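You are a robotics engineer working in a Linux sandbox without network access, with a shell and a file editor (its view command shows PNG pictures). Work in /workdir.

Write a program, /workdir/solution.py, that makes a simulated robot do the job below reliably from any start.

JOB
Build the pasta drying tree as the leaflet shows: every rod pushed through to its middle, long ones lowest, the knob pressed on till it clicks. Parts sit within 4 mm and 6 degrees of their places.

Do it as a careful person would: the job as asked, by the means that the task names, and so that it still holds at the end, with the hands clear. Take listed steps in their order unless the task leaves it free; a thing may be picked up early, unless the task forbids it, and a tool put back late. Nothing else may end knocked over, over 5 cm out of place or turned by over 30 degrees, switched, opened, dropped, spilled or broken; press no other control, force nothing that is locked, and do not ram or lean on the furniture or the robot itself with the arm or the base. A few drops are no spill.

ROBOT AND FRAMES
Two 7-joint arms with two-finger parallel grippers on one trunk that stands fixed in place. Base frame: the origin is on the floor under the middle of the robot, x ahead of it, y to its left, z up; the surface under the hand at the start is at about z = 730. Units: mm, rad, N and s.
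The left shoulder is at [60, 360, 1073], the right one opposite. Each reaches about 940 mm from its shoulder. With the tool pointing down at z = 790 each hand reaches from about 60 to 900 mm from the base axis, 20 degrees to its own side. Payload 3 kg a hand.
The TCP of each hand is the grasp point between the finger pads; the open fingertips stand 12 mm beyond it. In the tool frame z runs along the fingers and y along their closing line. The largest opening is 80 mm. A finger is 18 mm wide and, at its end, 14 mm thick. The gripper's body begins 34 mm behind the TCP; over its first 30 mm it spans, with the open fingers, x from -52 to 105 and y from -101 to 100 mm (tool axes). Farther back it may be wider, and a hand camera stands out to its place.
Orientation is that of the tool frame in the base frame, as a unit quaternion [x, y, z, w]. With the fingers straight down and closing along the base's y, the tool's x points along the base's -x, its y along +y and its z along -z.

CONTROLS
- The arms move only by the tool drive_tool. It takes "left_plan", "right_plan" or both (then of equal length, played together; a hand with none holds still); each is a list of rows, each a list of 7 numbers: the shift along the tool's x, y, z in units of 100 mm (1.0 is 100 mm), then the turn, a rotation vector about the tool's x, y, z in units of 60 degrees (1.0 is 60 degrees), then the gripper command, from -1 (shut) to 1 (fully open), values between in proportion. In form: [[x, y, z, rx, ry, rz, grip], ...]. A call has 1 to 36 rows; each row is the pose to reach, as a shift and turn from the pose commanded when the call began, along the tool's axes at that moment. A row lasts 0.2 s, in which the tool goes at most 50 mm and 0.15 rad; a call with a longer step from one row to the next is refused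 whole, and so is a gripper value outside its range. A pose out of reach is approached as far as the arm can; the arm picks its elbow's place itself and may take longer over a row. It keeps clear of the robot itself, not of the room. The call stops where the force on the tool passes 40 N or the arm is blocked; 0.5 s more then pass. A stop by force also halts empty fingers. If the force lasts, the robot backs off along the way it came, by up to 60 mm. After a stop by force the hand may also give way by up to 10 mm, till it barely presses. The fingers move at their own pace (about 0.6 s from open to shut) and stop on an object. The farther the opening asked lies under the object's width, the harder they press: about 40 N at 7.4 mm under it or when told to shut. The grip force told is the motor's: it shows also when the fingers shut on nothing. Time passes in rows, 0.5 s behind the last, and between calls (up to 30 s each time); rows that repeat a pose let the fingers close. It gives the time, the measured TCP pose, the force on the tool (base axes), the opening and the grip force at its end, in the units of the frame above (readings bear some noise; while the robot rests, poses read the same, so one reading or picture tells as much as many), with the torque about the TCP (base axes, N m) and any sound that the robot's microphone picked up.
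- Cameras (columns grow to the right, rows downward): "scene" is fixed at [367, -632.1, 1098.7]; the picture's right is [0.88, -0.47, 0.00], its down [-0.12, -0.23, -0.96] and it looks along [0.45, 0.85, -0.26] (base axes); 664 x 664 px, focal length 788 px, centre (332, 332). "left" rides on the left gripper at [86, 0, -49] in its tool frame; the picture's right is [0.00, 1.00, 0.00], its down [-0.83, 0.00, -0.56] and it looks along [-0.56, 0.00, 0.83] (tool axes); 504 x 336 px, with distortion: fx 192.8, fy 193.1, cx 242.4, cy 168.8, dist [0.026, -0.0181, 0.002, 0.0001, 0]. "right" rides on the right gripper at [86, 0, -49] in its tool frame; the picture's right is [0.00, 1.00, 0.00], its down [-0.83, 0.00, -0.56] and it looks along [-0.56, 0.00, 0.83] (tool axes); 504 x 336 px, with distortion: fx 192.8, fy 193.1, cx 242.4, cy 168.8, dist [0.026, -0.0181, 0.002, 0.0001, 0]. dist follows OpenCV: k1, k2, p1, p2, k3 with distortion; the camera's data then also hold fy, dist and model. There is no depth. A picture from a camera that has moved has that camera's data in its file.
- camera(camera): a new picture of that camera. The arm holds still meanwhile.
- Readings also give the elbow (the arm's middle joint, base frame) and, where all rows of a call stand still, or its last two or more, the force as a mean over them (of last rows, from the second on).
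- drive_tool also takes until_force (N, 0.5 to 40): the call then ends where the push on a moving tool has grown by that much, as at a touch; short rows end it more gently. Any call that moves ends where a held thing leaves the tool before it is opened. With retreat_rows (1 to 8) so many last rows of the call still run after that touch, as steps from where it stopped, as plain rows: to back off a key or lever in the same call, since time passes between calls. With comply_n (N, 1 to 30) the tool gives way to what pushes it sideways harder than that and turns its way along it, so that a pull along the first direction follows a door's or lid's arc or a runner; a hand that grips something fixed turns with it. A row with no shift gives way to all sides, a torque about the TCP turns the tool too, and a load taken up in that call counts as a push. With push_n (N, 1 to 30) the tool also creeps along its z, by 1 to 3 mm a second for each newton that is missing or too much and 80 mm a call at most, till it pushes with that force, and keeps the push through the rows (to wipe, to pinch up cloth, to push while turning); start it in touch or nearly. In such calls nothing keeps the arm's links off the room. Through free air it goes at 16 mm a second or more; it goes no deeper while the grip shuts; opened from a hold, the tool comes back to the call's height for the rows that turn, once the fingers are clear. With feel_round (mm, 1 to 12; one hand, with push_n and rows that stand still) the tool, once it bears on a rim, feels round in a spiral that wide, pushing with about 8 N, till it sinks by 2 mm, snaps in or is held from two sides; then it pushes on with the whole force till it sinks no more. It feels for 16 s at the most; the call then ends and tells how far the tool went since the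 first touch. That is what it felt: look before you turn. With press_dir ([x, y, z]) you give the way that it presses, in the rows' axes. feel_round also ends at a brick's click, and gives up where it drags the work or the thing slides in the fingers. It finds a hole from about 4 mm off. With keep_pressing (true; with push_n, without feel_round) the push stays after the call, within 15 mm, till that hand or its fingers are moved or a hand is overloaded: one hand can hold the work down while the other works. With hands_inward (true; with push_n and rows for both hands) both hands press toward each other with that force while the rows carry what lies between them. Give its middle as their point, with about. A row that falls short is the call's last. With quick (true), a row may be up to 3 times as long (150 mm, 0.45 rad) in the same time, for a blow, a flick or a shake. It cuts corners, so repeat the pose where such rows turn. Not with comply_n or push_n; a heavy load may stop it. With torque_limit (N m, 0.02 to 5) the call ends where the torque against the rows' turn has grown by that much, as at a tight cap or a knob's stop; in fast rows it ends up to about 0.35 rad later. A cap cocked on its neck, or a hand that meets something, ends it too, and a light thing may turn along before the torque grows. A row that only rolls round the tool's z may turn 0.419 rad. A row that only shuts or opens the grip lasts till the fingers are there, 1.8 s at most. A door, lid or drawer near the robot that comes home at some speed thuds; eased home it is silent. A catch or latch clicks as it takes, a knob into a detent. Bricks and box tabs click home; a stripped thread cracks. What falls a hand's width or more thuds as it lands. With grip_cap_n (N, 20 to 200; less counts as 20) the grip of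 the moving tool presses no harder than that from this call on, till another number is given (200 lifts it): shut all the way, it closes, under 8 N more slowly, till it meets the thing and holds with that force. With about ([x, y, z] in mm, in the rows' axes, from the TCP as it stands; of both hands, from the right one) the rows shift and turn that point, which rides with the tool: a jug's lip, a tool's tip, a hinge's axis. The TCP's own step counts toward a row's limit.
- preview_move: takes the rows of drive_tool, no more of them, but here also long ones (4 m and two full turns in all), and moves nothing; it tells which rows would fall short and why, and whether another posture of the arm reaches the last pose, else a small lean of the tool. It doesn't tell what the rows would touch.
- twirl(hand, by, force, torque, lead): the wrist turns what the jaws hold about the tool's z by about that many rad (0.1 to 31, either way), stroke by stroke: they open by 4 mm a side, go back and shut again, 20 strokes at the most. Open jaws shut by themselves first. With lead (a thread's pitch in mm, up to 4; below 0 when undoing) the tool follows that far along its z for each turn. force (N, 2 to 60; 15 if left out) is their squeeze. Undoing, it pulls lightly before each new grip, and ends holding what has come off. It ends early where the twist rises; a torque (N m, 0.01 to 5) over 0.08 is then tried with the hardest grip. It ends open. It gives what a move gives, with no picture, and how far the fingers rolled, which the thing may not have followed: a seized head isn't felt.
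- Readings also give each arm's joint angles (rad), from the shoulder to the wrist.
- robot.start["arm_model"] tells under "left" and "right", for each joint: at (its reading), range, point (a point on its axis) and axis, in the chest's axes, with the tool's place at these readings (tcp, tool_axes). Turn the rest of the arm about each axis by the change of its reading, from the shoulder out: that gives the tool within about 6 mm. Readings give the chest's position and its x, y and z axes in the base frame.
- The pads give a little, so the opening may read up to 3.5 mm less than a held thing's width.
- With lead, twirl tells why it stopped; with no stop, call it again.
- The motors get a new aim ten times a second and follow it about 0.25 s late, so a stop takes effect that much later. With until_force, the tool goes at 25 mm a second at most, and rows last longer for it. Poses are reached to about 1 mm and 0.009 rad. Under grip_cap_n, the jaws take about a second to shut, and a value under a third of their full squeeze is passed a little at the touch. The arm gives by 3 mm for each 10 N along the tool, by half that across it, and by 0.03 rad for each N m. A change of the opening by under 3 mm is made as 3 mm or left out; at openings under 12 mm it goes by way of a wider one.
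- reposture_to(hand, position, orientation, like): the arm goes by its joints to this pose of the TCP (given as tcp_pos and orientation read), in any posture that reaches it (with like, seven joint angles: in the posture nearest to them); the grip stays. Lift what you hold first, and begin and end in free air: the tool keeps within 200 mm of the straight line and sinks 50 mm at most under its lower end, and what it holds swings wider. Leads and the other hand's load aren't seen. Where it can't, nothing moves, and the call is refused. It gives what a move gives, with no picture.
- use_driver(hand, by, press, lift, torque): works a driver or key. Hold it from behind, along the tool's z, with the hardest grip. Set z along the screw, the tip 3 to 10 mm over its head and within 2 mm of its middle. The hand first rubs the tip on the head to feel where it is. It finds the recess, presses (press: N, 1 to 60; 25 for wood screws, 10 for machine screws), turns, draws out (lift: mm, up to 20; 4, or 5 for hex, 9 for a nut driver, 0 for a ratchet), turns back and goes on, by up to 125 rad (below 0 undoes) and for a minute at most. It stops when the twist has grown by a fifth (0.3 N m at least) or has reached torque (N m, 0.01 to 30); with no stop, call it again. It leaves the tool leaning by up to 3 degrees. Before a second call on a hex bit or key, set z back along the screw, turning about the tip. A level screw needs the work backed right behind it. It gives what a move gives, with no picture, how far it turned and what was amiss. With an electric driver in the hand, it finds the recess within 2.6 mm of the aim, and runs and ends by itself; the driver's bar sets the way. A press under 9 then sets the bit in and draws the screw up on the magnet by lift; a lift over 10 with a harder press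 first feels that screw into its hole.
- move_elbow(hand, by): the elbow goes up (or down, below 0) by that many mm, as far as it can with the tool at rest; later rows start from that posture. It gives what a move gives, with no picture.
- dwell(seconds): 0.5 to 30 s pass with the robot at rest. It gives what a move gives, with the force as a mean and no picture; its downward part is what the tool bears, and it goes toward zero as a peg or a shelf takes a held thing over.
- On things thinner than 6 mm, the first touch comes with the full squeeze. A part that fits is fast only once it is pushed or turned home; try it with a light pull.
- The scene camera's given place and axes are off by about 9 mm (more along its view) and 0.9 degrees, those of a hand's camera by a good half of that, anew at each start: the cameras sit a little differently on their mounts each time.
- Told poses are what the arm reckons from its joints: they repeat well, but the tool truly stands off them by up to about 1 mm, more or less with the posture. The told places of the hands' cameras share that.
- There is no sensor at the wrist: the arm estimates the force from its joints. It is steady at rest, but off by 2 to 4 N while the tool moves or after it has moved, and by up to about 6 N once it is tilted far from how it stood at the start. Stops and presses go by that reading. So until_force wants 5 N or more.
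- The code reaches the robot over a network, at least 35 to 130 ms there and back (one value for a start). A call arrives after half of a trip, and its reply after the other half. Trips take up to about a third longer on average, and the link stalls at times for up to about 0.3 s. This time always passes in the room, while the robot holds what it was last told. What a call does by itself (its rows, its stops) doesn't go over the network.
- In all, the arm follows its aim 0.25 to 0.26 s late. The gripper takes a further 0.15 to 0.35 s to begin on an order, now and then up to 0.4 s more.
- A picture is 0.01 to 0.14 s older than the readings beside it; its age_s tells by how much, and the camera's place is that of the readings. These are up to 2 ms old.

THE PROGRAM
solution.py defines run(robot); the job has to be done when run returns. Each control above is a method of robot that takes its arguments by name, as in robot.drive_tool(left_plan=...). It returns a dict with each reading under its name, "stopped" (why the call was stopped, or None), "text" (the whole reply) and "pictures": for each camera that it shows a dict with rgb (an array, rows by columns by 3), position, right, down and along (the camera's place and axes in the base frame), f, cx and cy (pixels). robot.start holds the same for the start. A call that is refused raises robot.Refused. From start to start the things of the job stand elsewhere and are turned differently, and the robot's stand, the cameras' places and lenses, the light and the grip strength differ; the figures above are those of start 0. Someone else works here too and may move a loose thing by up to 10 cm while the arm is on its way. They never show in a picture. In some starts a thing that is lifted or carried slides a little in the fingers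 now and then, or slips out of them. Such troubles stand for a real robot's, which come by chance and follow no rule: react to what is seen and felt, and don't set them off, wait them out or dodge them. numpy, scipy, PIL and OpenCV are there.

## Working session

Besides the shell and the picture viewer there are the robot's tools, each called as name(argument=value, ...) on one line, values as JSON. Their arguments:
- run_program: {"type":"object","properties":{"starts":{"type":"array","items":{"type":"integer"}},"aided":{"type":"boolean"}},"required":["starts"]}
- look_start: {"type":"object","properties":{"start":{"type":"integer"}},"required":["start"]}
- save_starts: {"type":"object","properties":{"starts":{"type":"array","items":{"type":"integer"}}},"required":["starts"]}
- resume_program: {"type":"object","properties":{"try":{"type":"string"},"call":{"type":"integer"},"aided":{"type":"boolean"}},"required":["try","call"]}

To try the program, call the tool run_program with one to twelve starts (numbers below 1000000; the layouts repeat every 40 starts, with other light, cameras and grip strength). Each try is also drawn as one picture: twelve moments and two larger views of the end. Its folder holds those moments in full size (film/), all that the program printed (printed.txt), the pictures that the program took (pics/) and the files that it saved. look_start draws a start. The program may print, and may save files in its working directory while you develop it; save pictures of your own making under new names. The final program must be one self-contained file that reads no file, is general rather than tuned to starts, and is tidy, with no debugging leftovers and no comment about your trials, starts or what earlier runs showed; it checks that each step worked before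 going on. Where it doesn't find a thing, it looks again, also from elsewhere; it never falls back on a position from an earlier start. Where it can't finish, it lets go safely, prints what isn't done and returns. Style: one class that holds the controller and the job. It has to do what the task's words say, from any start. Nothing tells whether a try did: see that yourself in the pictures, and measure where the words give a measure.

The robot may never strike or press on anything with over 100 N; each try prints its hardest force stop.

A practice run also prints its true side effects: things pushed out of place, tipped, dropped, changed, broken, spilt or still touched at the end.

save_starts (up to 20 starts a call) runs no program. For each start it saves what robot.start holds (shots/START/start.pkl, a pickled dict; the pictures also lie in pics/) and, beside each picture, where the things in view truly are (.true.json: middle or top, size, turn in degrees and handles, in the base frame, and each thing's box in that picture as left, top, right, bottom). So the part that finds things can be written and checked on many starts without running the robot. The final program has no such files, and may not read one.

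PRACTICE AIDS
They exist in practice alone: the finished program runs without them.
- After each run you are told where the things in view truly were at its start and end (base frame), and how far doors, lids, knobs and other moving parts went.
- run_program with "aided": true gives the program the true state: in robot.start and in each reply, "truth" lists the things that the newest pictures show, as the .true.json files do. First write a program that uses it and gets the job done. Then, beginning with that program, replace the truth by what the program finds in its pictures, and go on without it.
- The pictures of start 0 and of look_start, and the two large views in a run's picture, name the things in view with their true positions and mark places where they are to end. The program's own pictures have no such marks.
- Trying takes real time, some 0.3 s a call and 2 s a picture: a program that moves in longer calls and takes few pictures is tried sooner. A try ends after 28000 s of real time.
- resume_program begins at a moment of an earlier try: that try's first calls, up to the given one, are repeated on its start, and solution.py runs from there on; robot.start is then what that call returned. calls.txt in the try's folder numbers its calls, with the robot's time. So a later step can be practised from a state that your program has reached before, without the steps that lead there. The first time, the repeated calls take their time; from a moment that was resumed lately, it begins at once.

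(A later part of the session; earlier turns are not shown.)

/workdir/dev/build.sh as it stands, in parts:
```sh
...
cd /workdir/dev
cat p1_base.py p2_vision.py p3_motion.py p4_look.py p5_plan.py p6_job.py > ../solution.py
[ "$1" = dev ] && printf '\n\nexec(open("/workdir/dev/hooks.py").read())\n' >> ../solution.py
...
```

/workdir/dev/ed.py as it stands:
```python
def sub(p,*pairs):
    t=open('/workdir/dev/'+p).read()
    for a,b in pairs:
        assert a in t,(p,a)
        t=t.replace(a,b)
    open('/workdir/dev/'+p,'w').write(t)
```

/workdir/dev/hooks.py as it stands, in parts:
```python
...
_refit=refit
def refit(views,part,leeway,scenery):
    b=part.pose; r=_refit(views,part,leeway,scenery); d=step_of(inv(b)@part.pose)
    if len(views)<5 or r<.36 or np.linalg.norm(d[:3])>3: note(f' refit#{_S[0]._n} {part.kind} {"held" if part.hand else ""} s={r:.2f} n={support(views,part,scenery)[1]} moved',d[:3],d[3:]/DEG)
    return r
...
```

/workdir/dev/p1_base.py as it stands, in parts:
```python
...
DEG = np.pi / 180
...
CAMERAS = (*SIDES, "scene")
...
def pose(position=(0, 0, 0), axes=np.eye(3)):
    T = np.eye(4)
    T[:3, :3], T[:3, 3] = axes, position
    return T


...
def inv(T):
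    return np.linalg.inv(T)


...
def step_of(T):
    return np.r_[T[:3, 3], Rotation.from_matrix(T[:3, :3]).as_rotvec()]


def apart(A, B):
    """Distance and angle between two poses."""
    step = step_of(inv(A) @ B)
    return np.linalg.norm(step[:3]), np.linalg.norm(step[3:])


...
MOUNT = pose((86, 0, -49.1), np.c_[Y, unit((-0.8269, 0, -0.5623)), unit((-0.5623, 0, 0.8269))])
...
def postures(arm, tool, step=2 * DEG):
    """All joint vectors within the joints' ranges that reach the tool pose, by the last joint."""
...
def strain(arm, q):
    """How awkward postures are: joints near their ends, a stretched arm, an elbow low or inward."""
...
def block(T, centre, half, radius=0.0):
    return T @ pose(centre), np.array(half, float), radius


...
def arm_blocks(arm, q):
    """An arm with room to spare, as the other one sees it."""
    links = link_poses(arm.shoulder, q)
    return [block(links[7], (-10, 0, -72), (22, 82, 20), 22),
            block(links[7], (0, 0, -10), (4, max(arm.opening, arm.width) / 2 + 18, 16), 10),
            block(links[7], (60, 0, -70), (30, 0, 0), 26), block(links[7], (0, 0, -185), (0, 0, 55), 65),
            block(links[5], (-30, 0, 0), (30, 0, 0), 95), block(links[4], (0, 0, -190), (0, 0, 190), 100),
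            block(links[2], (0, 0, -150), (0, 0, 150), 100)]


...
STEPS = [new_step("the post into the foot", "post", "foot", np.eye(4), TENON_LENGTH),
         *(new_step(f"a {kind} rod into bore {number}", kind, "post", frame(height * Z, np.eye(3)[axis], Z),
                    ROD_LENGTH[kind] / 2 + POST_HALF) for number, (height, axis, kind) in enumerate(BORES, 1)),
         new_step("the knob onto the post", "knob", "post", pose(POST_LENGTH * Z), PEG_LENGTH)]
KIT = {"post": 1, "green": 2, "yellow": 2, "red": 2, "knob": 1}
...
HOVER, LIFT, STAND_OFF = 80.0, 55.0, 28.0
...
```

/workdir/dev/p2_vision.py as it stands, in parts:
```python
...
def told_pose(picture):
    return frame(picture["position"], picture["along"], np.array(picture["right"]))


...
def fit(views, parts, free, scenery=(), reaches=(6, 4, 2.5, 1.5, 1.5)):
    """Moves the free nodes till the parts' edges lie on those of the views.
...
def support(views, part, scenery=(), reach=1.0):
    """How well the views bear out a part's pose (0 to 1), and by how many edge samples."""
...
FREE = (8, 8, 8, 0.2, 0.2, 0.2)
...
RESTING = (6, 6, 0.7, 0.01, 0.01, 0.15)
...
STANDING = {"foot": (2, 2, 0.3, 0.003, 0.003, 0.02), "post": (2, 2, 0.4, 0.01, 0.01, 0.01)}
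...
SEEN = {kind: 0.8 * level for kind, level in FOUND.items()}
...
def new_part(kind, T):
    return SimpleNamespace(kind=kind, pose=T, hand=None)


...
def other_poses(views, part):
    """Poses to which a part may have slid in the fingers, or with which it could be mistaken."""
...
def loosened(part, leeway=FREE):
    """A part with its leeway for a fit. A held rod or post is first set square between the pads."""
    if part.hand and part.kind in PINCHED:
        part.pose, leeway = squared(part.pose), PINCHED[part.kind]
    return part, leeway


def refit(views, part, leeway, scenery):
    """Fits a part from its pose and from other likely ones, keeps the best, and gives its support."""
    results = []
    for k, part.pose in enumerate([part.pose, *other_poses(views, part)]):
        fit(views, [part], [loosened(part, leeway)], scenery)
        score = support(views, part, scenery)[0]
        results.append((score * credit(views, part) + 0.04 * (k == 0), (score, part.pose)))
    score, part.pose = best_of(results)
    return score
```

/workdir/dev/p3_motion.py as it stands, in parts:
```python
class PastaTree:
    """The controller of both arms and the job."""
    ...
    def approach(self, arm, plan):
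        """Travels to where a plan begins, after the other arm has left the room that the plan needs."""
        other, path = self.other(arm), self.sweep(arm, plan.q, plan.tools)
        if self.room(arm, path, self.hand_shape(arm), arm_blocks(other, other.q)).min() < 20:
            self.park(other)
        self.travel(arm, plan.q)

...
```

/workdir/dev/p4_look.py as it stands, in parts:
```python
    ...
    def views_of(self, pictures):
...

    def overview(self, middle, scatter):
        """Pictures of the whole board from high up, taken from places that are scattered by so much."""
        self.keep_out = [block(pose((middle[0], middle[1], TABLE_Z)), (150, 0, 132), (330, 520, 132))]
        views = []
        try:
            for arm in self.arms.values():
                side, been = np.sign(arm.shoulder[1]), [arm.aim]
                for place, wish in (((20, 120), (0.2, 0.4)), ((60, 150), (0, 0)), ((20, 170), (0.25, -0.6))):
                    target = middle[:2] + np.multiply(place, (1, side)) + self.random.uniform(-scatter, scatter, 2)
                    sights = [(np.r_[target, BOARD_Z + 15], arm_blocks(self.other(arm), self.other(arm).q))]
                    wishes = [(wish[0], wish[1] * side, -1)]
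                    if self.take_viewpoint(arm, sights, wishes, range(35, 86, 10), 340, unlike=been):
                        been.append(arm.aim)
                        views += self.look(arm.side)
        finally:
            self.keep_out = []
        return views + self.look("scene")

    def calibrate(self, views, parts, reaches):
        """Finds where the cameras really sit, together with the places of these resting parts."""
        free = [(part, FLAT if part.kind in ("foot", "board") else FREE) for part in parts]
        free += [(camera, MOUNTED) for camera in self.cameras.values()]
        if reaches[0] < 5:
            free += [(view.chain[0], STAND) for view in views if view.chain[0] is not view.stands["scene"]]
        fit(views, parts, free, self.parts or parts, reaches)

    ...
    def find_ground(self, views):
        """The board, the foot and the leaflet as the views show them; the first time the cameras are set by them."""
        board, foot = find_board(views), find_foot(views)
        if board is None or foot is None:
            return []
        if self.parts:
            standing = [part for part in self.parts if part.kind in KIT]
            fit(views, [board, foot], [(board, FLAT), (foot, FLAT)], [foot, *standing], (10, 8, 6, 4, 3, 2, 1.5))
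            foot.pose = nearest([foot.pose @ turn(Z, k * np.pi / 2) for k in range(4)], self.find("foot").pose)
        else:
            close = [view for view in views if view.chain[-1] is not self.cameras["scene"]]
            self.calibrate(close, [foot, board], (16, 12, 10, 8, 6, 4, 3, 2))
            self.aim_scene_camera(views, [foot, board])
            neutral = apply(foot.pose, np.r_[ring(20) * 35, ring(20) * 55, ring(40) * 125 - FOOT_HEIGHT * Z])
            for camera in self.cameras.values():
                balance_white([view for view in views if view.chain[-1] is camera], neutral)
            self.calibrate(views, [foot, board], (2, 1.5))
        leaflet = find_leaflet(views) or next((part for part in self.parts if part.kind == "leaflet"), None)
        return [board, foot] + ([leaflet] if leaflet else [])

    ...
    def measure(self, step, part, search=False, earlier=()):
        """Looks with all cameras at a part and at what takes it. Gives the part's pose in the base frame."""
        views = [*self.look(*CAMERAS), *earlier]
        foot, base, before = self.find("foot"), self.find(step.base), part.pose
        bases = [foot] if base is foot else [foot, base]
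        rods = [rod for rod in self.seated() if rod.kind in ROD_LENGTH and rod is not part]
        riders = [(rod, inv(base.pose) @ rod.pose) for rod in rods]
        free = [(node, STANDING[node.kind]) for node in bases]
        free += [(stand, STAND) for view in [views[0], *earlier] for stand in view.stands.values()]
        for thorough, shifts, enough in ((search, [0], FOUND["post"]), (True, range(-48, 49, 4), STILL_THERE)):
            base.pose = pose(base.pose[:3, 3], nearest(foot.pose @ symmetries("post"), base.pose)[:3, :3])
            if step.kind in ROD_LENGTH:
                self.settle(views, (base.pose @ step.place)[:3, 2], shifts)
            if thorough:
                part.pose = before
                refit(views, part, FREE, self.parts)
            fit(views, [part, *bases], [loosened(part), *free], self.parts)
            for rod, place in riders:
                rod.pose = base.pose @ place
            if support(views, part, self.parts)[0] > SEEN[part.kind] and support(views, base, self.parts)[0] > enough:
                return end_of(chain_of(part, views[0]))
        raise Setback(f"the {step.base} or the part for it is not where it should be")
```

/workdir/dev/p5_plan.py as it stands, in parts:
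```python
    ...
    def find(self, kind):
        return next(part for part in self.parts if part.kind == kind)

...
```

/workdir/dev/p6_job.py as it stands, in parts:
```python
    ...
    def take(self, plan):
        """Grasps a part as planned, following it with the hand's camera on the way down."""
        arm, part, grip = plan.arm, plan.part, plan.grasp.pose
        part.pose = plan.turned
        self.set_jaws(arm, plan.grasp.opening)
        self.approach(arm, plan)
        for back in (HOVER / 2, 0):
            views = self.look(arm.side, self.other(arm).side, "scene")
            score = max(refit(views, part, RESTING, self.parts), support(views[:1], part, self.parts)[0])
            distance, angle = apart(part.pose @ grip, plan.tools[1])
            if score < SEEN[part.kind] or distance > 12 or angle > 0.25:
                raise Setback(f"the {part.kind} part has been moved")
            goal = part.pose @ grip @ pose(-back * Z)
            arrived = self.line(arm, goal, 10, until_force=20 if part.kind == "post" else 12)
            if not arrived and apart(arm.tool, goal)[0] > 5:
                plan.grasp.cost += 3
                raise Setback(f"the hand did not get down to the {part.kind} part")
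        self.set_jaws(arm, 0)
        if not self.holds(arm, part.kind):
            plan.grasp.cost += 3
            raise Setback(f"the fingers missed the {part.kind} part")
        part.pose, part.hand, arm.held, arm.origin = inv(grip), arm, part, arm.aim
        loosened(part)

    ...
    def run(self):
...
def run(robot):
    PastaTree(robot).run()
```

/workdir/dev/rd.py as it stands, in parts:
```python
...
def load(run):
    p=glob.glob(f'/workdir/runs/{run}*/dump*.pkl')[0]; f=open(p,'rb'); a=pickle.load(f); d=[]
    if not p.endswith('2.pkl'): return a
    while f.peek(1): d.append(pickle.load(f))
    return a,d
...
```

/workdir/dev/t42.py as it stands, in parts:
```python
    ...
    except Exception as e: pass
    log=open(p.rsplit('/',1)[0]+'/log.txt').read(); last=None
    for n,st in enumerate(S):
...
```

View /workdir/dev/v/m.png

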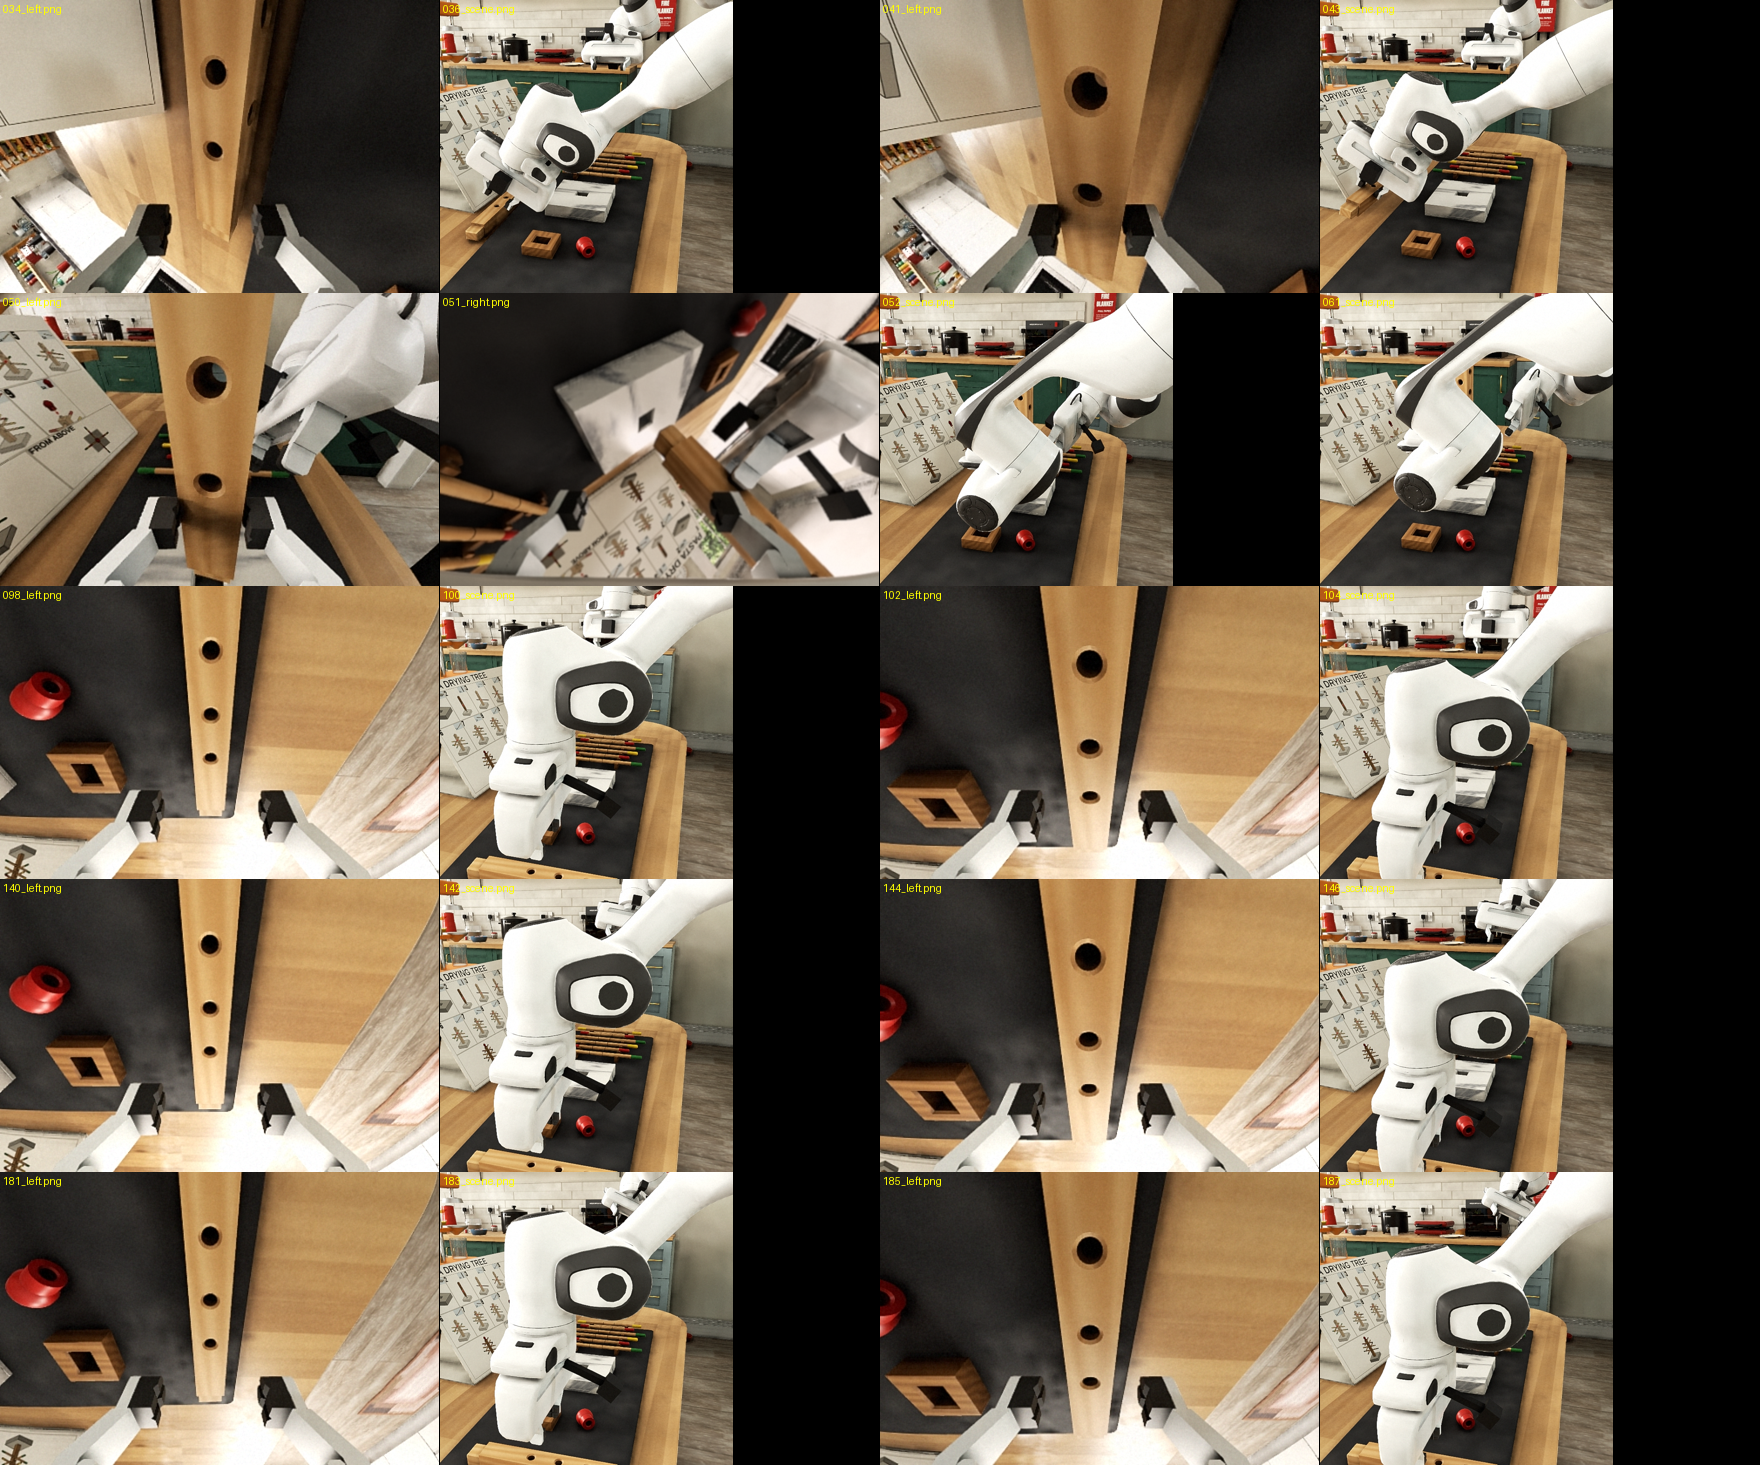

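```bash
cd /workdir/dev; cat > rc.py <<'EOF'
"""Offline access to a clean run's pictures (no joint angles: they are guessed)."""
from rd import *
import json
from PIL import Image
def pic(run,name):
    d=json.load(open(f'/workdir/runs/{run}/pics/{name}.json')); d['rgb']=np.array(Image.open(f'/workdir/runs/{run}/pics/{name}.png').convert('RGB')); return d
def make(run):
    start=pickle.load(open(f'/workdir/shots/{int(run.split("start")[1])%40}/start.pkl','rb'))
    start['pictures']={k:pic(run,'000_'+k) for k in CAMERAS}
    s=PastaTree(SimpleNamespace(start=start)); s.park=lambda a:None
    def views(*names,width=None):
        P={n.split('_')[1]:pic(run,n) for n in names}
        for k,a in s.arms.items():
            if k in P:
                a.aim=a.tool=told_pose(P[k])@inv(MOUNT); q=postures(a,a.tool)
                if len(q): a.q=q[strain(a,q).argmin()]
                if width and k in width: a.width=width[k]
        return s.views_of(P)
    def survey(*names):
        done=[]
        def overview(m,sc):
            if done: return []
            done.append(1); return [v for n in names for v in views(n)]
        s.overview=overview; s.survey(0)
    return s,views,survey
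EOF
cat > t47.py <<'EOF'
from rc import *
s,views,survey=make('046_start320')
survey(*'002_left 006_left 011_left 015_right 018_right 022_right 023_scene'.split())
survey(*'077_left 081_left 085_left 088_right 091_right 093_right 094_scene'.split())
post=s.find('post'); P0=post.pose; print(P0)
for group in (('098_left','099_right','100_scene'),('102_left','103_right','104_scene'),('140_left','141_right','142_scene'),('144_left','145_right','146_scene'),('181_left','182_right','183_scene'),('185_left','186_right','187_scene')):
    V=views(*group,width={'left':50}); print(group)
    post.pose=P0
    for k,post.pose in enumerate([P0,*other_poses(V,post)]):
        fit(V,[post],[loosened(post,RESTING)],s.parts); d=step_of(inv(P0)@post.pose)
        r=support(V,post,s.parts)
        if k==0 or r[0]>r0-0.03: print('  ',k,np.round(r[0],2),[f'{support([v],post,s.parts)[0]:.2f}/{support([v],post,s.parts)[1]}' for v in V],d[:3],d[3:]/DEG)
        if k==0: r0=r[0]
EOF
python3 t47.py
```

```text
[[ -0.06   0.    -1.   813.19]
 [  1.    -0.    -0.06 522.49]
 [ -0.    -1.     0.   757.1 ]
 [  0.     0.     0.     1.  ]]
('098_left', '099_right', '100_scene')
   0 0.55 ['0.58/177', '0.24/46', '0.56/101'] [-0.05 -0.08 -0.46] [0.03 0.07 0.21]
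   1 0.55 ['0.59/177', '0.24/47', '0.56/101'] [-0.06 -0.09 -0.49] [0.02 0.07 0.22]
   5 0.55 ['0.58/177', '0.24/46', '0.56/101'] [-0.05 -0.08 -0.46] [0.03 0.07 0.21]
   8 0.55 ['0.62/140', '0.16/39', '0.51/80'] [  0.08  -0.2  247.46] [-180.     -0.04   -0.04]
   9 0.53 ['0.60/104', '0.14/31', '0.49/50'] [  0.2   -0.08 291.47] [  -0.34 -180.      0.12]
   10 0.57 ['0.61/128', '0.16/31', '0.56/71'] [  0.13  -0.09 269.47] [127.33 127.19   0.02]
('102_left', '103_right', '104_scene')
   0 0.5 ['0.55/171', '0.24/47', '0.42/46'] [-0.21 -0.89 -0.94] [-0.05  0.17 -0.26]
   1 0.5 ['0.55/171', '0.24/47', '0.41/46'] [-0.22 -0.9  -0.99] [-0.07  0.18 -0.26]
   4 0.49 ['0.52/149', '0.21/42', '0.48/34'] [-0.21 -0.67 21.  ] [ 0.11  0.23 89.72]
   5 0.5 ['0.55/171', '0.24/47', '0.42/46'] [-0.21 -0.89 -0.94] [-0.05  0.17 -0.26]
   7 0.51 ['0.54/136', '0.19/34', '0.52/32'] [-0.15 -0.61 42.99] [  0.36   0.16 179.73]
   8 0.56 ['0.65/138', '0.18/39', '0.43/34'] [  0.44  -0.04 247.12] [179.57  -0.36  -0.19]
   9 0.57 ['0.66/98', '0.14/31', '0.48/34'] [  0.64   0.15 291.03] [  -0.45 -179.85    0.53]
   10 0.59 ['0.67/126', '0.17/32', '0.46/34'] [  0.6    0.17 269.05] [127.43 126.86  -0.65]
   11 0.5 ['0.55/144', '0.18/45', '0.47/33'] [  0.4   -0.02 224.99] [ 126.73 -127.25    0.38]
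   12 0.54 ['0.65/88', '0.11/35', '0.48/34'] [  0.6    0.05 312.97] [ 126.8  -127.45    0.1 ]
   13 0.48 ['0.52/156', '0.19/48', '0.47/34'] [  0.37  -0.15 202.94] [  -0.36 -179.88    0.71]
('140_left', '141_right', '142_scene')
   0 0.59 ['0.57/177', '0.00/0', '0.56/99'] [-0.08  0.04 -0.53] [0.06 0.06 0.19]
   1 0.59 ['0.58/177', '0.00/0', '0.56/100'] [-0.11  0.05 -0.54] [0.07 0.07 0.2 ]
   5 0.59 ['0.57/177', '0.00/0', '0.56/99'] [-0.08  0.04 -0.53] [0.06 0.06 0.19]
   8 0.6 ['0.62/140', '0.00/0', '0.50/79'] [  0.04  -0.17 247.37] [-179.97   -0.07   -0.03]
   9 0.59 ['0.59/104', '0.00/0', '0.49/50'] [  0.14  -0.08 291.36] [  -0.31 -180.      0.09]
   10 0.61 ['0.60/128', '0.00/0', '0.54/69'] [  0.1   -0.05 269.38] [127.32 127.22   0.01]
   12 0.58 ['0.57/96', '0.00/0', '0.50/46'] [  0.05  -0.03 313.37] [ 127.09 -127.45    0.09]
('144_left', '145_right', '146_scene')
   0 0.56 ['0.56/171', '0.00/0', '0.48/46'] [-0.08 -0.86 -0.56] [-0.08  0.14 -0.24]
   1 0.56 ['0.56/171', '0.00/0', '0.48/45'] [-0.08 -0.84 -0.61] [-0.08  0.14 -0.24]
   4 0.56 ['0.53/149', '0.00/0', '0.52/33'] [-0.07 -0.51 21.41] [ 0.12  0.14 89.72]
   5 0.56 ['0.56/171', '0.00/0', '0.48/46'] [-0.08 -0.86 -0.56] [-0.08  0.14 -0.24]
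   7 0.58 ['0.55/136', '0.00/0', '0.56/32'] [-0.02 -0.52 43.38] [  0.29   0.11 179.74]
   8 0.65 ['0.66/138', '0.00/0', '0.49/34'] [  0.4   -0.04 247.44] [179.63  -0.39  -0.1 ]
   9 0.67 ['0.67/98', '0.00/0', '0.52/34'] [  0.55   0.12 291.36] [  -0.44 -179.9     0.46]
   10 0.67 ['0.68/126', '0.00/0', '0.51/34'] [  0.55   0.13 269.37] [127.45 126.85  -0.52]
   11 0.58 ['0.55/144', '0.00/0', '0.53/33'] [  0.39  -0.02 225.38] [ 126.76 -127.3     0.39]
   12 0.67 ['0.67/88', '0.00/0', '0.52/33'] [  0.41   0.   313.37] [ 126.86 -127.49    0.17]
   13 0.55 ['0.53/156', '0.00/0', '0.52/34'] [  0.38  -0.17 203.34] [  -0.35 -179.92    0.64]
   14 0.55 ['0.53/68', '0.00/0', '0.43/26'] [  0.36  -0.02 335.47] [179.91  -0.24  -0.01]
('181_left', '182_right', '183_scene')
   0 0.54 ['0.59/177', '0.25/67', '0.57/114'] [ 0.15 -0.15 -0.47] [0.06 0.06 0.11]
   1 0.54 ['0.59/177', '0.25/67', '0.57/114'] [ 0.15 -0.15 -0.48] [0.06 0.05 0.1 ]
   5 0.54 ['0.59/177', '0.25/67', '0.57/114'] [ 0.15 -0.15 -0.47] [0.06 0.06 0.11]
   10 0.51 ['0.61/128', '0.17/69', '0.55/75'] [  0.21  -0.2  269.48] [127.33 127.17   0.04]
('185_left', '186_right', '187_scene')
   0 0.49 ['0.55/171', '0.24/67', '0.46/47'] [-0.04 -0.94 -0.57] [-0.06  0.15 -0.29]
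   1 0.49 ['0.55/171', '0.24/67', '0.46/47'] [-0.04 -0.94 -0.61] [-0.07  0.15 -0.28]
   4 0.47 ['0.53/149', '0.19/68', '0.51/33'] [-0.01 -0.59 21.39] [ 0.13  0.15 89.67]
   5 0.49 ['0.55/171', '0.24/67', '0.46/47'] [-0.04 -0.94 -0.57] [-0.06  0.15 -0.29]
   7 0.47 ['0.55/136', '0.16/68', '0.56/33'] [ 0.   -0.51 43.36] [  0.34   0.04 179.68]
   8 0.52 ['0.64/138', '0.17/68', '0.49/34'] [  0.5   -0.1  247.41] [179.6   -0.44  -0.13]
   9 0.5 ['0.66/98', '0.14/69', '0.51/34'] [  0.71   0.07 291.35] [  -0.49 -179.87    0.49]
   10 0.52 ['0.67/126', '0.16/69', '0.50/34'] [  0.65   0.09 269.33] [127.49 126.81  -0.57]
   11 0.48 ['0.55/144', '0.19/67', '0.51/33'] [  0.49  -0.07 225.33] [ 126.71 -127.31    0.4 ]
   12 0.48 ['0.65/88', '0.13/71', '0.51/33'] [  0.59  -0.06 313.38] [ 126.8  -127.5     0.13]
   13 0.46 ['0.53/156', '0.19/66', '0.50/34'] [  0.44  -0.23 203.31] [  -0.4  -179.92    0.7 ]
```

```bash
cd /workdir/dev; ls ../runs/046_start323/pics | grep png | head -12 | tr '\n' ' '; cat > t48.py <<'EOF'
from rc import *
s,views,survey=make('046_start323')
names=[n[:-4] for n in sorted(__import__('os').listdir('/workdir/runs/046_start323/pics')) if n.endswith('png')]
survey(*names[3:10])
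foot=s.find('foot').pose
s.parts=[p for p in s.parts if p.kind not in KIT]
for turned in (0,np.pi):
    pass
s.parts+=[new_part('post',foot)]+[new_part(st.kind,foot@st.place) for st in STEPS[1:]]
knob=s.find('knob')
for group in (('507_left','508_right','509_scene'),('575_left','576_right','577_scene'),('651_left','652_right','653_scene')):
    V=views(*group,width={'left':29.4,'right':50}); knob.pose=foot@STEPS[-1].place@pose(4*Z)
    post=s.find('post'); fit(V[:2],[knob,post],[(knob,FREE),(post,STANDING['post'])],s.parts)
    for p in (knob,post): print(group[0],p.kind,np.round(support(V,p,s.parts)[0],2),np.round(support(V[:2],p,s.parts)[0],2),[f'{support([v],p,s.parts)[0]:.2f}/{support([v],p,s.parts)[1]}' for v in V])
EOF
python3 t48.py
```

```text
000_left.png 000_right.png 000_scene.png 003_left.png 007_left.png 011_left.png 015_right.png 019_right.png 023_right.png 024_scene.png 029_left.png 030_right.png 507_left knob 0.34 0.34 ['0.30/42', '0.31/45', '0.00/0']
507_left post 0.11 0.36 ['0.23/26', '0.40/15', '0.01/120']
575_left knob 0.32 0.32 ['0.25/46', '0.33/45', '0.00/0']
575_left post 0.12 0.33 ['0.22/35', '0.40/15', '0.01/115']
651_left knob 0.37 0.37 ['0.35/41', '0.33/43', '0.00/0']
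651_left post 0.53 0.39 ['0.00/0', '0.39/15', '0.52/124']
```

```bash
cd /workdir/dev; cat > /tmp/e.py <<'EOF'
from ed import sub
sub('p1_base.py',
('''            block(links[2], (0, 0, -150), (0, 0, 150), 100)]''','''            block(links[3], (0, 0, 0), (0, 20, 0), 85), block(links[2], (0, 0, -150), (0, 0, 150), 100)]'''))
sub('p2_vision.py',
('''def refit(views, part, leeway, scenery):
    """Fits a part from its pose and from other likely ones, keeps the best, and gives its support."""''',
'''def refit(views, part, leeway, scenery, trust=0.04):
    """Fits a part from its pose and from other likely ones, which have to do better by trust. Gives its support."""'''),
('+ 0.04 * (k == 0)','+ trust * (k == 0)'))
sub('p4_look.py',
('''    def overview(self, middle, scatter):''','''    def from_hands(self, views):
        return [view for view in views if view.chain[-1] is not self.cameras["scene"]]

    def is_seen(self, views, part, level):
        """Whether the views bear a part's pose out; an arm may cover the scene camera."""
        return any(support(some, part, self.parts)[0] > level for some in (views, self.from_hands(views)))

    def overview(self, middle, scatter):'''),
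('''            close = [view for view in views if view.chain[-1] is not self.cameras["scene"]]
            self.calibrate(close, [foot, board]''','''            self.calibrate(self.from_hands(views), [foot, board]'''),
('''            if support(views, part, self.parts)[0] > SEEN[part.kind] and support(views, base, self.parts)[0] > enough:''',
'''            if self.is_seen(views, part, SEEN[part.kind]) and self.is_seen(views, base, enough):'''))
sub('p6_job.py',
('''        self.approach(arm, plan)
        for back in (HOVER / 2, 0):''','''        self.approach(arm, plan)
        trust = 0.15 if part.kind == "post" else 0.04  # From close by, the post's ends are hard to tell apart.
        for back in (HOVER / 2, 0):'''),
('refit(views, part, RESTING, self.parts), support','refit(views, part, RESTING, self.parts, trust), support'))
EOF
PYTHONPATH=. python3 /tmp/e.py; sed -i 's/^def refit(views,part,leeway,scenery):/def refit(views,part,leeway,scenery,trust=.04):/; s/r=_refit(views,part,leeway,scenery);/r=_refit(views,part,leeway,scenery,trust);/' hooks.py; ./build.sh dev; awk 'length>120 {print FILENAME":"FNR": "$0}' p?_*.py; grep -n "arm_blocks" p?_*.py | cut -c1-150
```

```text
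p1_base.py:276:def arm_blocks(arm, q):
p3_motion.py:77:            blocks = blocks + arm_blocks(other, other.q)
p3_motion.py:223:        if self.room(arm, path, self.hand_shape(arm), arm_blocks(other, other.q)).min() < 20:
p4_look.py:15:                    palm, _, *rest = arm_blocks(arm, arm.q)
p4_look.py:39:                    sights = [(np.r_[target, BOARD_Z + 15], arm_blocks(self.other(arm), self.other(arm).q))]
p4_look.py:143:        reserved += [] if path is None else [shape for q in path for shape in arm_blocks(arm, q)]
p4_look.py:145:        palm, _, *links = arm_blocks(arm, arm.q)
p4_look.py:149:            sights.append((place[:3, 3] + 50 * outward, arm_blocks(arm, self.sweep(arm, arm.q, [end])[-1])))
```

```bash
cd /workdir/dev; python3 t48.py | grep post
```

```text
507_left post 0.11 0.36 ['0.23/26', '0.40/15', '0.01/120']
575_left post 0.12 0.33 ['0.22/35', '0.40/15', '0.01/115']
651_left post 0.53 0.39 ['0.00/0', '0.39/15', '0.52/124']
```

run_program(starts=[330,331,332,333,334,335,336,337,338,339], aided=true)

```text
start 330: the program ran to its end; ended at 467 s after 471 calls; force stops 0; side effects: none; picture: runs/047_start330/film.png
truly, at the start (base frame, mm): marble foot middle [787.0, 157.0, 757.0], turned -88.0 degrees; drying tree post middle [900.0, 294.0, 758.0], turned 23.0 degrees; long drying rod middle [796.0, -118.0, 759.0], turned 2.0 degrees; long drying rod middle [792.0, 2.0, 759.0], turned 2.0 degrees; medium drying rod middle [799.0, -198.0, 759.0], turned 2.0 degrees; medium drying rod middle [795.0, -78.0, 759.0], turned 2.0 degrees; short drying rod middle [794.0, -38.0, 759.0], turned 2.0 degrees; short drying rod middle [797.0, -158.0, 759.0], turned 2.0 degrees; top knob middle [686.0, 453.0,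 757.0], turned 89.0 degrees; black work board middle [788.0, 147.0, 746.0], turned -88.0 degrees
truly, at the end (base frame, mm): marble foot middle [787.0, 157.0, 757.0], turned -88.0 degrees; drying tree post middle [787.0, 157.0, 871.0], turned 92.0 degrees; long drying rod middle [787.0, 157.0, 873.0], turned 2.0 degrees; long drying rod middle [788.0, 156.0, 851.0], turned 92.0 degrees; medium drying rod middle [788.0, 156.0, 895.0], turned 92.0 degrees; medium drying rod middle [787.0, 157.0, 917.0], turned 2.0 degrees; short drying rod middle [788.0, 157.0, 961.0], turned 2.0 degrees; short drying rod middle [788.0, 156.0, 939.0], turned 92.0 degrees; top knob middle [787.0, 157.0, 1003.0], turned 106.0 degrees
The drying tree is built.

start 331: the program ran to its end; ended at 553 s after 513 calls; force stops 0; side effects: none; picture: runs/047_start331/film.png
truly, at the start (base frame, mm): marble foot middle [743.0, 145.0, 757.0], turned -90.0 degrees; drying tree post middle [870.0, 210.0, 758.0], turned -7.0 degrees; long drying rod middle [742.0, -130.0, 759.0], turned 0.0 degrees; long drying rod middle [742.0, -10.0, 759.0], turned 0.0 degrees; medium drying rod middle [742.0, -210.0, 759.0], turned 0.0 degrees; medium drying rod middle [742.0, -90.0, 759.0], turned 0.0 degrees; short drying rod middle [742.0, -50.0, 759.0], turned 0.0 degrees; short drying rod middle [742.0, -170.0, 759.0], turned 0.0 degrees; top knob middle [730.0, 469.0, 757.0], turned 99.0 degrees; black work board middle [743.0, 135.0, 746.0], turned -90.0 degrees
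truly, at the end (base frame, mm): marble foot middle [743.0, 145.0, 757.0], turned -90.0 degrees; drying tree post middle [743.0, 145.0, 871.0], turned 90.0 degrees; long drying rod middle [742.0, 145.0, 851.0], turned 90.0 degrees; long drying rod middle [743.0, 146.0, 873.0], turned 0.0 degrees; medium drying rod middle [742.0, 146.0, 917.0], turned 0.0 degrees; medium drying rod middle [742.0, 145.0, 895.0], turned 90.0 degrees; short drying rod middle [742.0, 147.0, 939.0], turned 90.0 degrees; short drying rod middle [743.0, 146.0, 961.0], turned 0.0 degrees; top knob middle [743.0, 145.0, 1003.0], turned 104.0 degrees
Setback: the post part has been moved; looking again.
The drying tree is built.

start 332: the program ran to its end; ended at 479 s after 477 calls; force stops 0; side effects: none; picture: runs/047_start332/film.png
truly, at the start (base frame, mm): marble foot middle [760.0, 5.0, 757.0], turned -91.0 degrees; drying tree post middle [884.0, 103.0, 758.0], turned -176.0 degrees; long drying rod middle [757.0, -270.0, 759.0], turned -1.0 degrees; long drying rod middle [758.0, -150.0, 759.0], turned -1.0 degrees; medium drying rod middle [756.0, -350.0, 759.0], turned -1.0 degrees; medium drying rod middle [757.0, -230.0, 759.0], turned -1.0 degrees; short drying rod middle [758.0, -190.0, 759.0], turned -1.0 degrees; short drying rod middle [757.0, -310.0, 759.0], turned -1.0 degrees; top knob middle [697.0, 298.0, 757.0], turned -30.0 degrees; black work board middle [760.0, -5.0, 746.0], turned -91.0 degrees
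truly, at the end (base frame, mm): marble foot middle [760.0, 5.0, 757.0], turned -91.0 degrees; drying tree post middle [760.0, 5.0, 871.0], turned 89.0 degrees; long drying rod middle [761.0, 5.0, 873.0], turned -1.0 degrees; long drying rod middle [761.0, 5.0, 851.0], turned 90.0 degrees; medium drying rod middle [760.0, 5.0, 895.0], turned 89.0 degrees; medium drying rod middle [761.0, 5.0, 917.0], turned -1.0 degrees; short drying rod middle [759.0, 5.0, 939.0], turned 89.0 degrees; short drying rod middle [760.0, 5.0, 961.0], turned -1.0 degrees; top knob middle [760.0, 5.0, 1003.0], turned 74.0 degrees
The drying tree is built.

start 333: the program ran to its end; ended at 555 s after 517 calls; force stops 0; side effects: none; picture: runs/047_start333/film.png
truly, at the start (base frame, mm): marble foot middle [760.0, 182.0, 757.0], turned -88.0 degrees; drying tree post middle [853.0, 413.0, 758.0], turned 26.0 degrees; long drying rod middle [768.0, -93.0, 759.0], turned 2.0 degrees; long drying rod middle [765.0, 27.0, 759.0], turned 2.0 degrees; medium drying rod middle [771.0, -173.0, 759.0], turned 2.0 degrees; medium drying rod middle [767.0, -53.0, 759.0], turned 2.0 degrees; short drying rod middle [766.0, -13.0, 759.0], turned 2.0 degrees; short drying rod middle [770.0, -133.0, 759.0], turned 2.0 degrees; top knob middle [716.0, 345.0, 757.0], turned 119.0 degrees; black work board middle [760.0, 172.0, 746.0], turned -88.0 degrees
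truly, at the end (base frame, mm): marble foot middle [760.0, 182.0, 757.0], turned -88.0 degrees; drying tree post middle [760.0, 182.0, 871.0], turned 92.0 degrees; long drying rod middle [759.0, 182.0, 873.0], turned 2.0 degrees; long drying rod middle [760.0, 182.0, 851.0], turned 92.0 degrees; medium drying rod middle [760.0, 182.0, 895.0], turned 92.0 degrees; medium drying rod middle [760.0, 182.0, 917.0], turned 2.0 degrees; short drying rod middle [760.0, 182.0, 961.0], turned 2.0 degrees; short drying rod middle [759.0, 181.0, 939.0], turned 92.0 degrees; top knob middle [760.0, 182.0, 1003.0], turned 135.0 degrees
Setback: the green part did not come up; looking again.
The drying tree is built.

start 334: the program ran to its end; ended at 518 s after 497 calls; force stops 0; side effects: none; picture: runs/047_start334/film.png
truly, at the start (base frame, mm): marble foot middle [785.0, 130.0, 757.0], turned -85.0 degrees; drying tree post middle [891.0, 196.0, 758.0], turned 174.0 degrees; long drying rod middle [808.0, -144.0, 759.0], turned 5.0 degrees; long drying rod middle [798.0, -24.0, 759.0], turned 5.0 degrees; medium drying rod middle [815.0, -223.0, 759.0], turned 5.0 degrees; medium drying rod middle [805.0, -104.0, 759.0], turned 5.0 degrees; short drying rod middle [802.0, -64.0, 759.0], turned 5.0 degrees; short drying rod middle [812.0, -183.0, 759.0], turned 5.0 degrees; top knob middle [680.0, 133.0, 757.0], turned -41.0 degrees; black work board middle [786.0, 121.0, 746.0], turned -85.0 degrees
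truly, at the end (base frame, mm): marble foot middle [785.0, 130.0, 757.0], turned -85.0 degrees; drying tree post middle [786.0, 131.0, 871.0], turned 95.0 degrees; long drying rod middle [785.0, 131.0, 873.0], turned 4.0 degrees; long drying rod middle [786.0, 130.0, 851.0], turned 95.0 degrees; medium drying rod middle [786.0, 130.0, 895.0], turned 95.0 degrees; medium drying rod middle [786.0, 131.0, 917.0], turned 5.0 degrees; short drying rod middle [785.0, 130.0, 961.0], turned 5.0 degrees; short drying rod middle [786.0, 131.0, 939.0], turned 95.0 degrees; top knob middle [786.0, 131.0, 1003.0], turned 103.0 degrees
The drying tree is built.

start 335: the program ran to its end; ended at 486 s after 486 calls; force stops 0; side effects: none; picture: runs/047_start335/film.png
truly, at the start (base frame, mm): marble foot middle [792.0, 103.0, 757.0], turned -92.0 degrees; drying tree post middle [903.0, 353.0, 758.0], turned -12.0 degrees; long drying rod middle [781.0, -172.0, 759.0], turned -2.0 degrees; long drying rod middle [786.0, -52.0, 759.0], turned -2.0 degrees; medium drying rod middle [778.0, -252.0, 759.0], turned -2.0 degrees; medium drying rod middle [783.0, -132.0, 759.0], turned -2.0 degrees; short drying rod middle [784.0, -92.0, 759.0], turned -2.0 degrees; short drying rod middle [780.0, -212.0, 759.0], turned -2.0 degrees; top knob middle [756.0, 459.0, 757.0], turned -113.0 degrees; black work board middle [791.0, 93.0, 746.0], turned -92.0 degrees
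truly, at the end (base frame, mm): marble foot middle [792.0, 102.0, 757.0], turned -92.0 degrees; drying tree post middle [792.0, 103.0, 871.0], turned 88.0 degrees; long drying rod middle [791.0, 103.0, 873.0], turned -2.0 degrees; long drying rod middle [791.0, 102.0, 851.0], turned 89.0 degrees; medium drying rod middle [791.0, 102.0, 895.0], turned 88.0 degrees; medium drying rod middle [792.0, 102.0, 917.0], turned -2.0 degrees; short drying rod middle [792.0, 103.0, 961.0], turned -2.0 degrees; short drying rod middle [791.0, 102.0, 939.0], turned 88.0 degrees; top knob middle [792.0, 103.0, 1003.0], turned 68.0 degrees
The drying tree is built.

start 336: the program ran to its end; ended at 486 s after 507 calls; force stops 0; side effects: none; picture: runs/047_start336/film.png
truly, at the start (base frame, mm): marble foot middle [740.0, 63.0, 757.0], turned -87.0 degrees; drying tree post middle [797.0, 367.0, 758.0], turned 79.0 degrees; long drying rod middle [753.0, -211.0, 759.0], turned 3.0 degrees; long drying rod middle [747.0, -91.0, 759.0], turned 3.0 degrees; medium drying rod middle [757.0, -291.0, 759.0], turned 3.0 degrees; medium drying rod middle [751.0, -171.0, 759.0], turned 3.0 degrees; short drying rod middle [749.0, -131.0, 759.0], turned 3.0 degrees; short drying rod middle [755.0, -251.0, 759.0], turned 3.0 degrees; top knob middle [658.0, 359.0, 757.0], turned -163.0 degrees; black work board middle [740.0, 53.0, 746.0], turned -87.0 degrees
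truly, at the end (base frame, mm): marble foot middle [740.0, 64.0, 757.0], turned -87.0 degrees; drying tree post middle [740.0, 64.0, 871.0], turned 93.0 degrees; long drying rod middle [739.0, 63.0, 873.0], turned 3.0 degrees; long drying rod middle [739.0, 63.0, 851.0], turned 93.0 degrees; medium drying rod middle [740.0, 63.0, 895.0], turned 93.0 degrees; medium drying rod middle [740.0, 63.0, 917.0], turned 3.0 degrees; short drying rod middle [740.0, 63.0, 961.0], turned 3.0 degrees; short drying rod middle [739.0, 63.0, 939.0], turned 93.0 degrees; top knob middle [740.0, 64.0, 1003.0], turned 105.0 degrees
The drying tree is built.

start 337: the program ran to its end; ended at 516 s after 502 calls; force stops 0; side effects: none; picture: runs/047_start337/film.png
truly, at the start (base frame, mm): marble foot middle [724.0, 63.0, 757.0], turned -91.0 degrees; drying tree post middle [810.0, 178.0, 758.0], turned -178.0 degrees; long drying rod middle [720.0, -212.0, 759.0], turned -1.0 degrees; long drying rod middle [722.0, -92.0, 759.0], turned -1.0 degrees; medium drying rod middle [718.0, -292.0, 759.0], turned -1.0 degrees; medium drying rod middle [720.0, -172.0, 759.0], turned -1.0 degrees; short drying rod middle [721.0, -132.0, 759.0], turned -1.0 degrees; short drying rod middle [719.0, -252.0, 759.0], turned -1.0 degrees; top knob middle [702.0, 232.0, 757.0], turned -35.0 degrees; black work board middle [724.0, 53.0, 746.0], turned -91.0 degrees
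truly, at the end (base frame, mm): marble foot middle [724.0, 63.0, 757.0], turned -91.0 degrees; drying tree post middle [724.0, 64.0, 871.0], turned 89.0 degrees; long drying rod middle [725.0, 63.0, 851.0], turned 89.0 degrees; long drying rod middle [724.0, 63.0, 873.0], turned -1.0 degrees; medium drying rod middle [724.0, 63.0, 895.0], turned 89.0 degrees; medium drying rod middle [724.0, 63.0, 917.0], turned -1.0 degrees; short drying rod middle [725.0, 63.0, 961.0], turned -1.0 degrees; short drying rod middle [724.0, 63.0, 939.0], turned 89.0 degrees; top knob middle [724.0, 64.0, 1003.0], turned 67.0 degrees
The drying tree is built.

start 338: the program ran to its end; ended at 607 s after 550 calls; force stops 0; side effects: none; picture: runs/047_start338/film.png
truly, at the start (base frame, mm): marble foot middle [732.0, 61.0, 757.0], turned -88.0 degrees; drying tree post middle [804.0, 308.0, 758.0], turned -81.0 degrees; long drying rod middle [741.0, -214.0, 759.0], turned 2.0 degrees; long drying rod middle [737.0, -94.0, 759.0], turned 2.0 degrees; medium drying rod middle [744.0, -294.0, 759.0], turned 2.0 degrees; medium drying rod middle [740.0, -174.0, 759.0], turned 2.0 degrees; short drying rod middle [738.0, -134.0, 759.0], turned 2.0 degrees; short drying rod middle [742.0, -254.0, 759.0], turned 2.0 degrees; top knob middle [616.0, 142.0, 757.0], turned 161.0 degrees; black work board middle [732.0, 51.0, 746.0], turned -88.0 degrees
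truly, at the end (base frame, mm): marble foot middle [732.0, 61.0, 757.0], turned -88.0 degrees; drying tree post middle [732.0, 61.0, 871.0], turned 92.0 degrees; long drying rod middle [732.0, 60.0, 873.0], turned 2.0 degrees; long drying rod middle [731.0, 60.0, 851.0], turned 92.0 degrees; medium drying rod middle [731.0, 62.0, 895.0], turned 92.0 degrees; medium drying rod middle [731.0, 60.0, 917.0], turned 2.0 degrees; short drying rod middle [731.0, 61.0, 961.0], turned 2.0 degrees; short drying rod middle [731.0, 62.0, 939.0], turned 92.0 degrees; top knob middle [732.0, 61.0, 1003.0], turned 101.0 degrees
Setback: the red part has slid to the fingertips; looking again.
The drying tree is built.

start 339: the program ran to its end; ended at 558 s after 554 calls; force stops 0; side effects: none; picture: runs/047_start339/film.png
truly, at the start (base frame, mm): marble foot middle [778.0, 125.0, 757.0], turned -91.0 degrees; drying tree post middle [909.0, 247.0, 758.0], turned 176.0 degrees; long drying rod middle [773.0, -150.0, 759.0], turned -1.0 degrees; long drying rod middle [775.0, -30.0, 759.0], turned -1.0 degrees; medium drying rod middle [772.0, -230.0, 759.0], turned -1.0 degrees; medium drying rod middle [774.0, -110.0, 759.0], turned -1.0 degrees; short drying rod middle [774.0, -70.0, 759.0], turned -1.0 degrees; short drying rod middle [772.0, -190.0, 759.0], turned -1.0 degrees; top knob middle [701.0, 455.0, 757.0], turned -176.0 degrees
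truly, at the end (base frame, mm): marble foot middle [778.0, 125.0, 757.0], turned -91.0 degrees; drying tree post middle [777.0, 125.0, 871.0], turned 89.0 degrees; long drying rod middle [778.0, 125.0, 873.0], turned -1.0 degrees; long drying rod middle [777.0, 125.0, 851.0], turned 89.0 degrees; medium drying rod middle [777.0, 124.0, 895.0], turned 89.0 degrees; medium drying rod middle [778.0, 125.0, 917.0], turned -1.0 degrees; short drying rod middle [779.0, 125.0, 961.0], turned -1.0 degrees; short drying rod middle [778.0, 125.0, 939.0], turned 89.0 degrees; top knob middle [777.0, 125.0, 1003.0], turned 74.0 degrees
The drying tree is built.
```

```bash
cd /workdir/dev; cat > scan.sh <<'EOF'
#!/bin/sh
# scan.sh RUN : setbacks, unexpected stops and weak fits of all starts of a run
for d in /workdir/runs/$1_start*; do echo "== ${d##*start}"; grep -E "SETBACK|refit.*s=0.[01]|drive|pressed|LAY|REFUSED|watch [1-9][0-9]" $d/log.txt | grep -v -E "heard: snap|sank and bears" | sed 's/the force on the tool changed by as much as was asked; the.* \[\] F/FORCE/' | cut -c1-${2:-130} | uniq -f1 | head -${3:-10}; done
EOF
chmod +x scan.sh; ./scan.sh 047; grep -c "meas#" ../runs/047*/log.txt | tr '\n' ' ' | sed 's/..\/runs\/047_start//g; s/\/log.txt//g'
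```

```text
== 330
== 331
  69.3  refit#9 post  s=0.14 n=353 moved [-0.5 -0.7  1.2] [-1.1 -1.   0.1]
  69.3 SETBACK the post part has been moved ['do', 'fetch', 'take']
== 332
== 333
 105.3  drive left False stopped in row 3 (left hand): FORCE [-2.6  3.  -2.5] left 4.4 w 32.0 []
 177.1  drive right False stopped in row 5 (right hand): the held thing left the tool; the commanded pose is now the [] F [-0.6  0
 177.1 SETBACK the green part did not come up ['do', 'fetch', 'lift']
 224.8  refit#37 green  s=0.18 n=473 moved [11.2  8.1 -1.9] [-0.1 -0.4  0. ]
== 334
  74.2 LAY DOWN
  84.2  drive left False stopped in row 8 (left hand): FORCE [ 1.2  1.7 -1.5] left 3.9 w 29.7 []
== 335
 103.8  drive left False stopped in row 3 (left hand): FORCE [-4.9 -2.4  0.8] left 6.0 w 32.4 []
== 336
== 337
  77.8 LAY DOWN
  88.6  drive left False stopped in row 7 (left hand): FORCE [ 0.1 -1.3  0.8] left 4.3 w 29.7 []
== 338
 384.9  drive right False stopped in row 6 (right hand): FORCE [ 2.1  1.2 -0.4] left 5.5 w 8.4 []
 388.2 SETBACK the red part has slid to the fingertips ['do', 'fetch', 'lift']
 438.9  refit#86 red  s=0.18 n=408 moved [  9.8  -1.  -18.8] [-0.3 -2.1  0. ]
 484.0  drive right False stopped in row 6 (right hand): FORCE [-0.9  0.7 -0.1] left 4.3 w 8.8 []
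== 339
  98.8  drive left False stopped in row 3 (left hand): FORCE [ 0.  -0.6  1.9] left 8.9 w 34.0 []
330:63 331:63 332:63 333:63 334:63 335:65 336:72 337:63 338:71 339:78 
```

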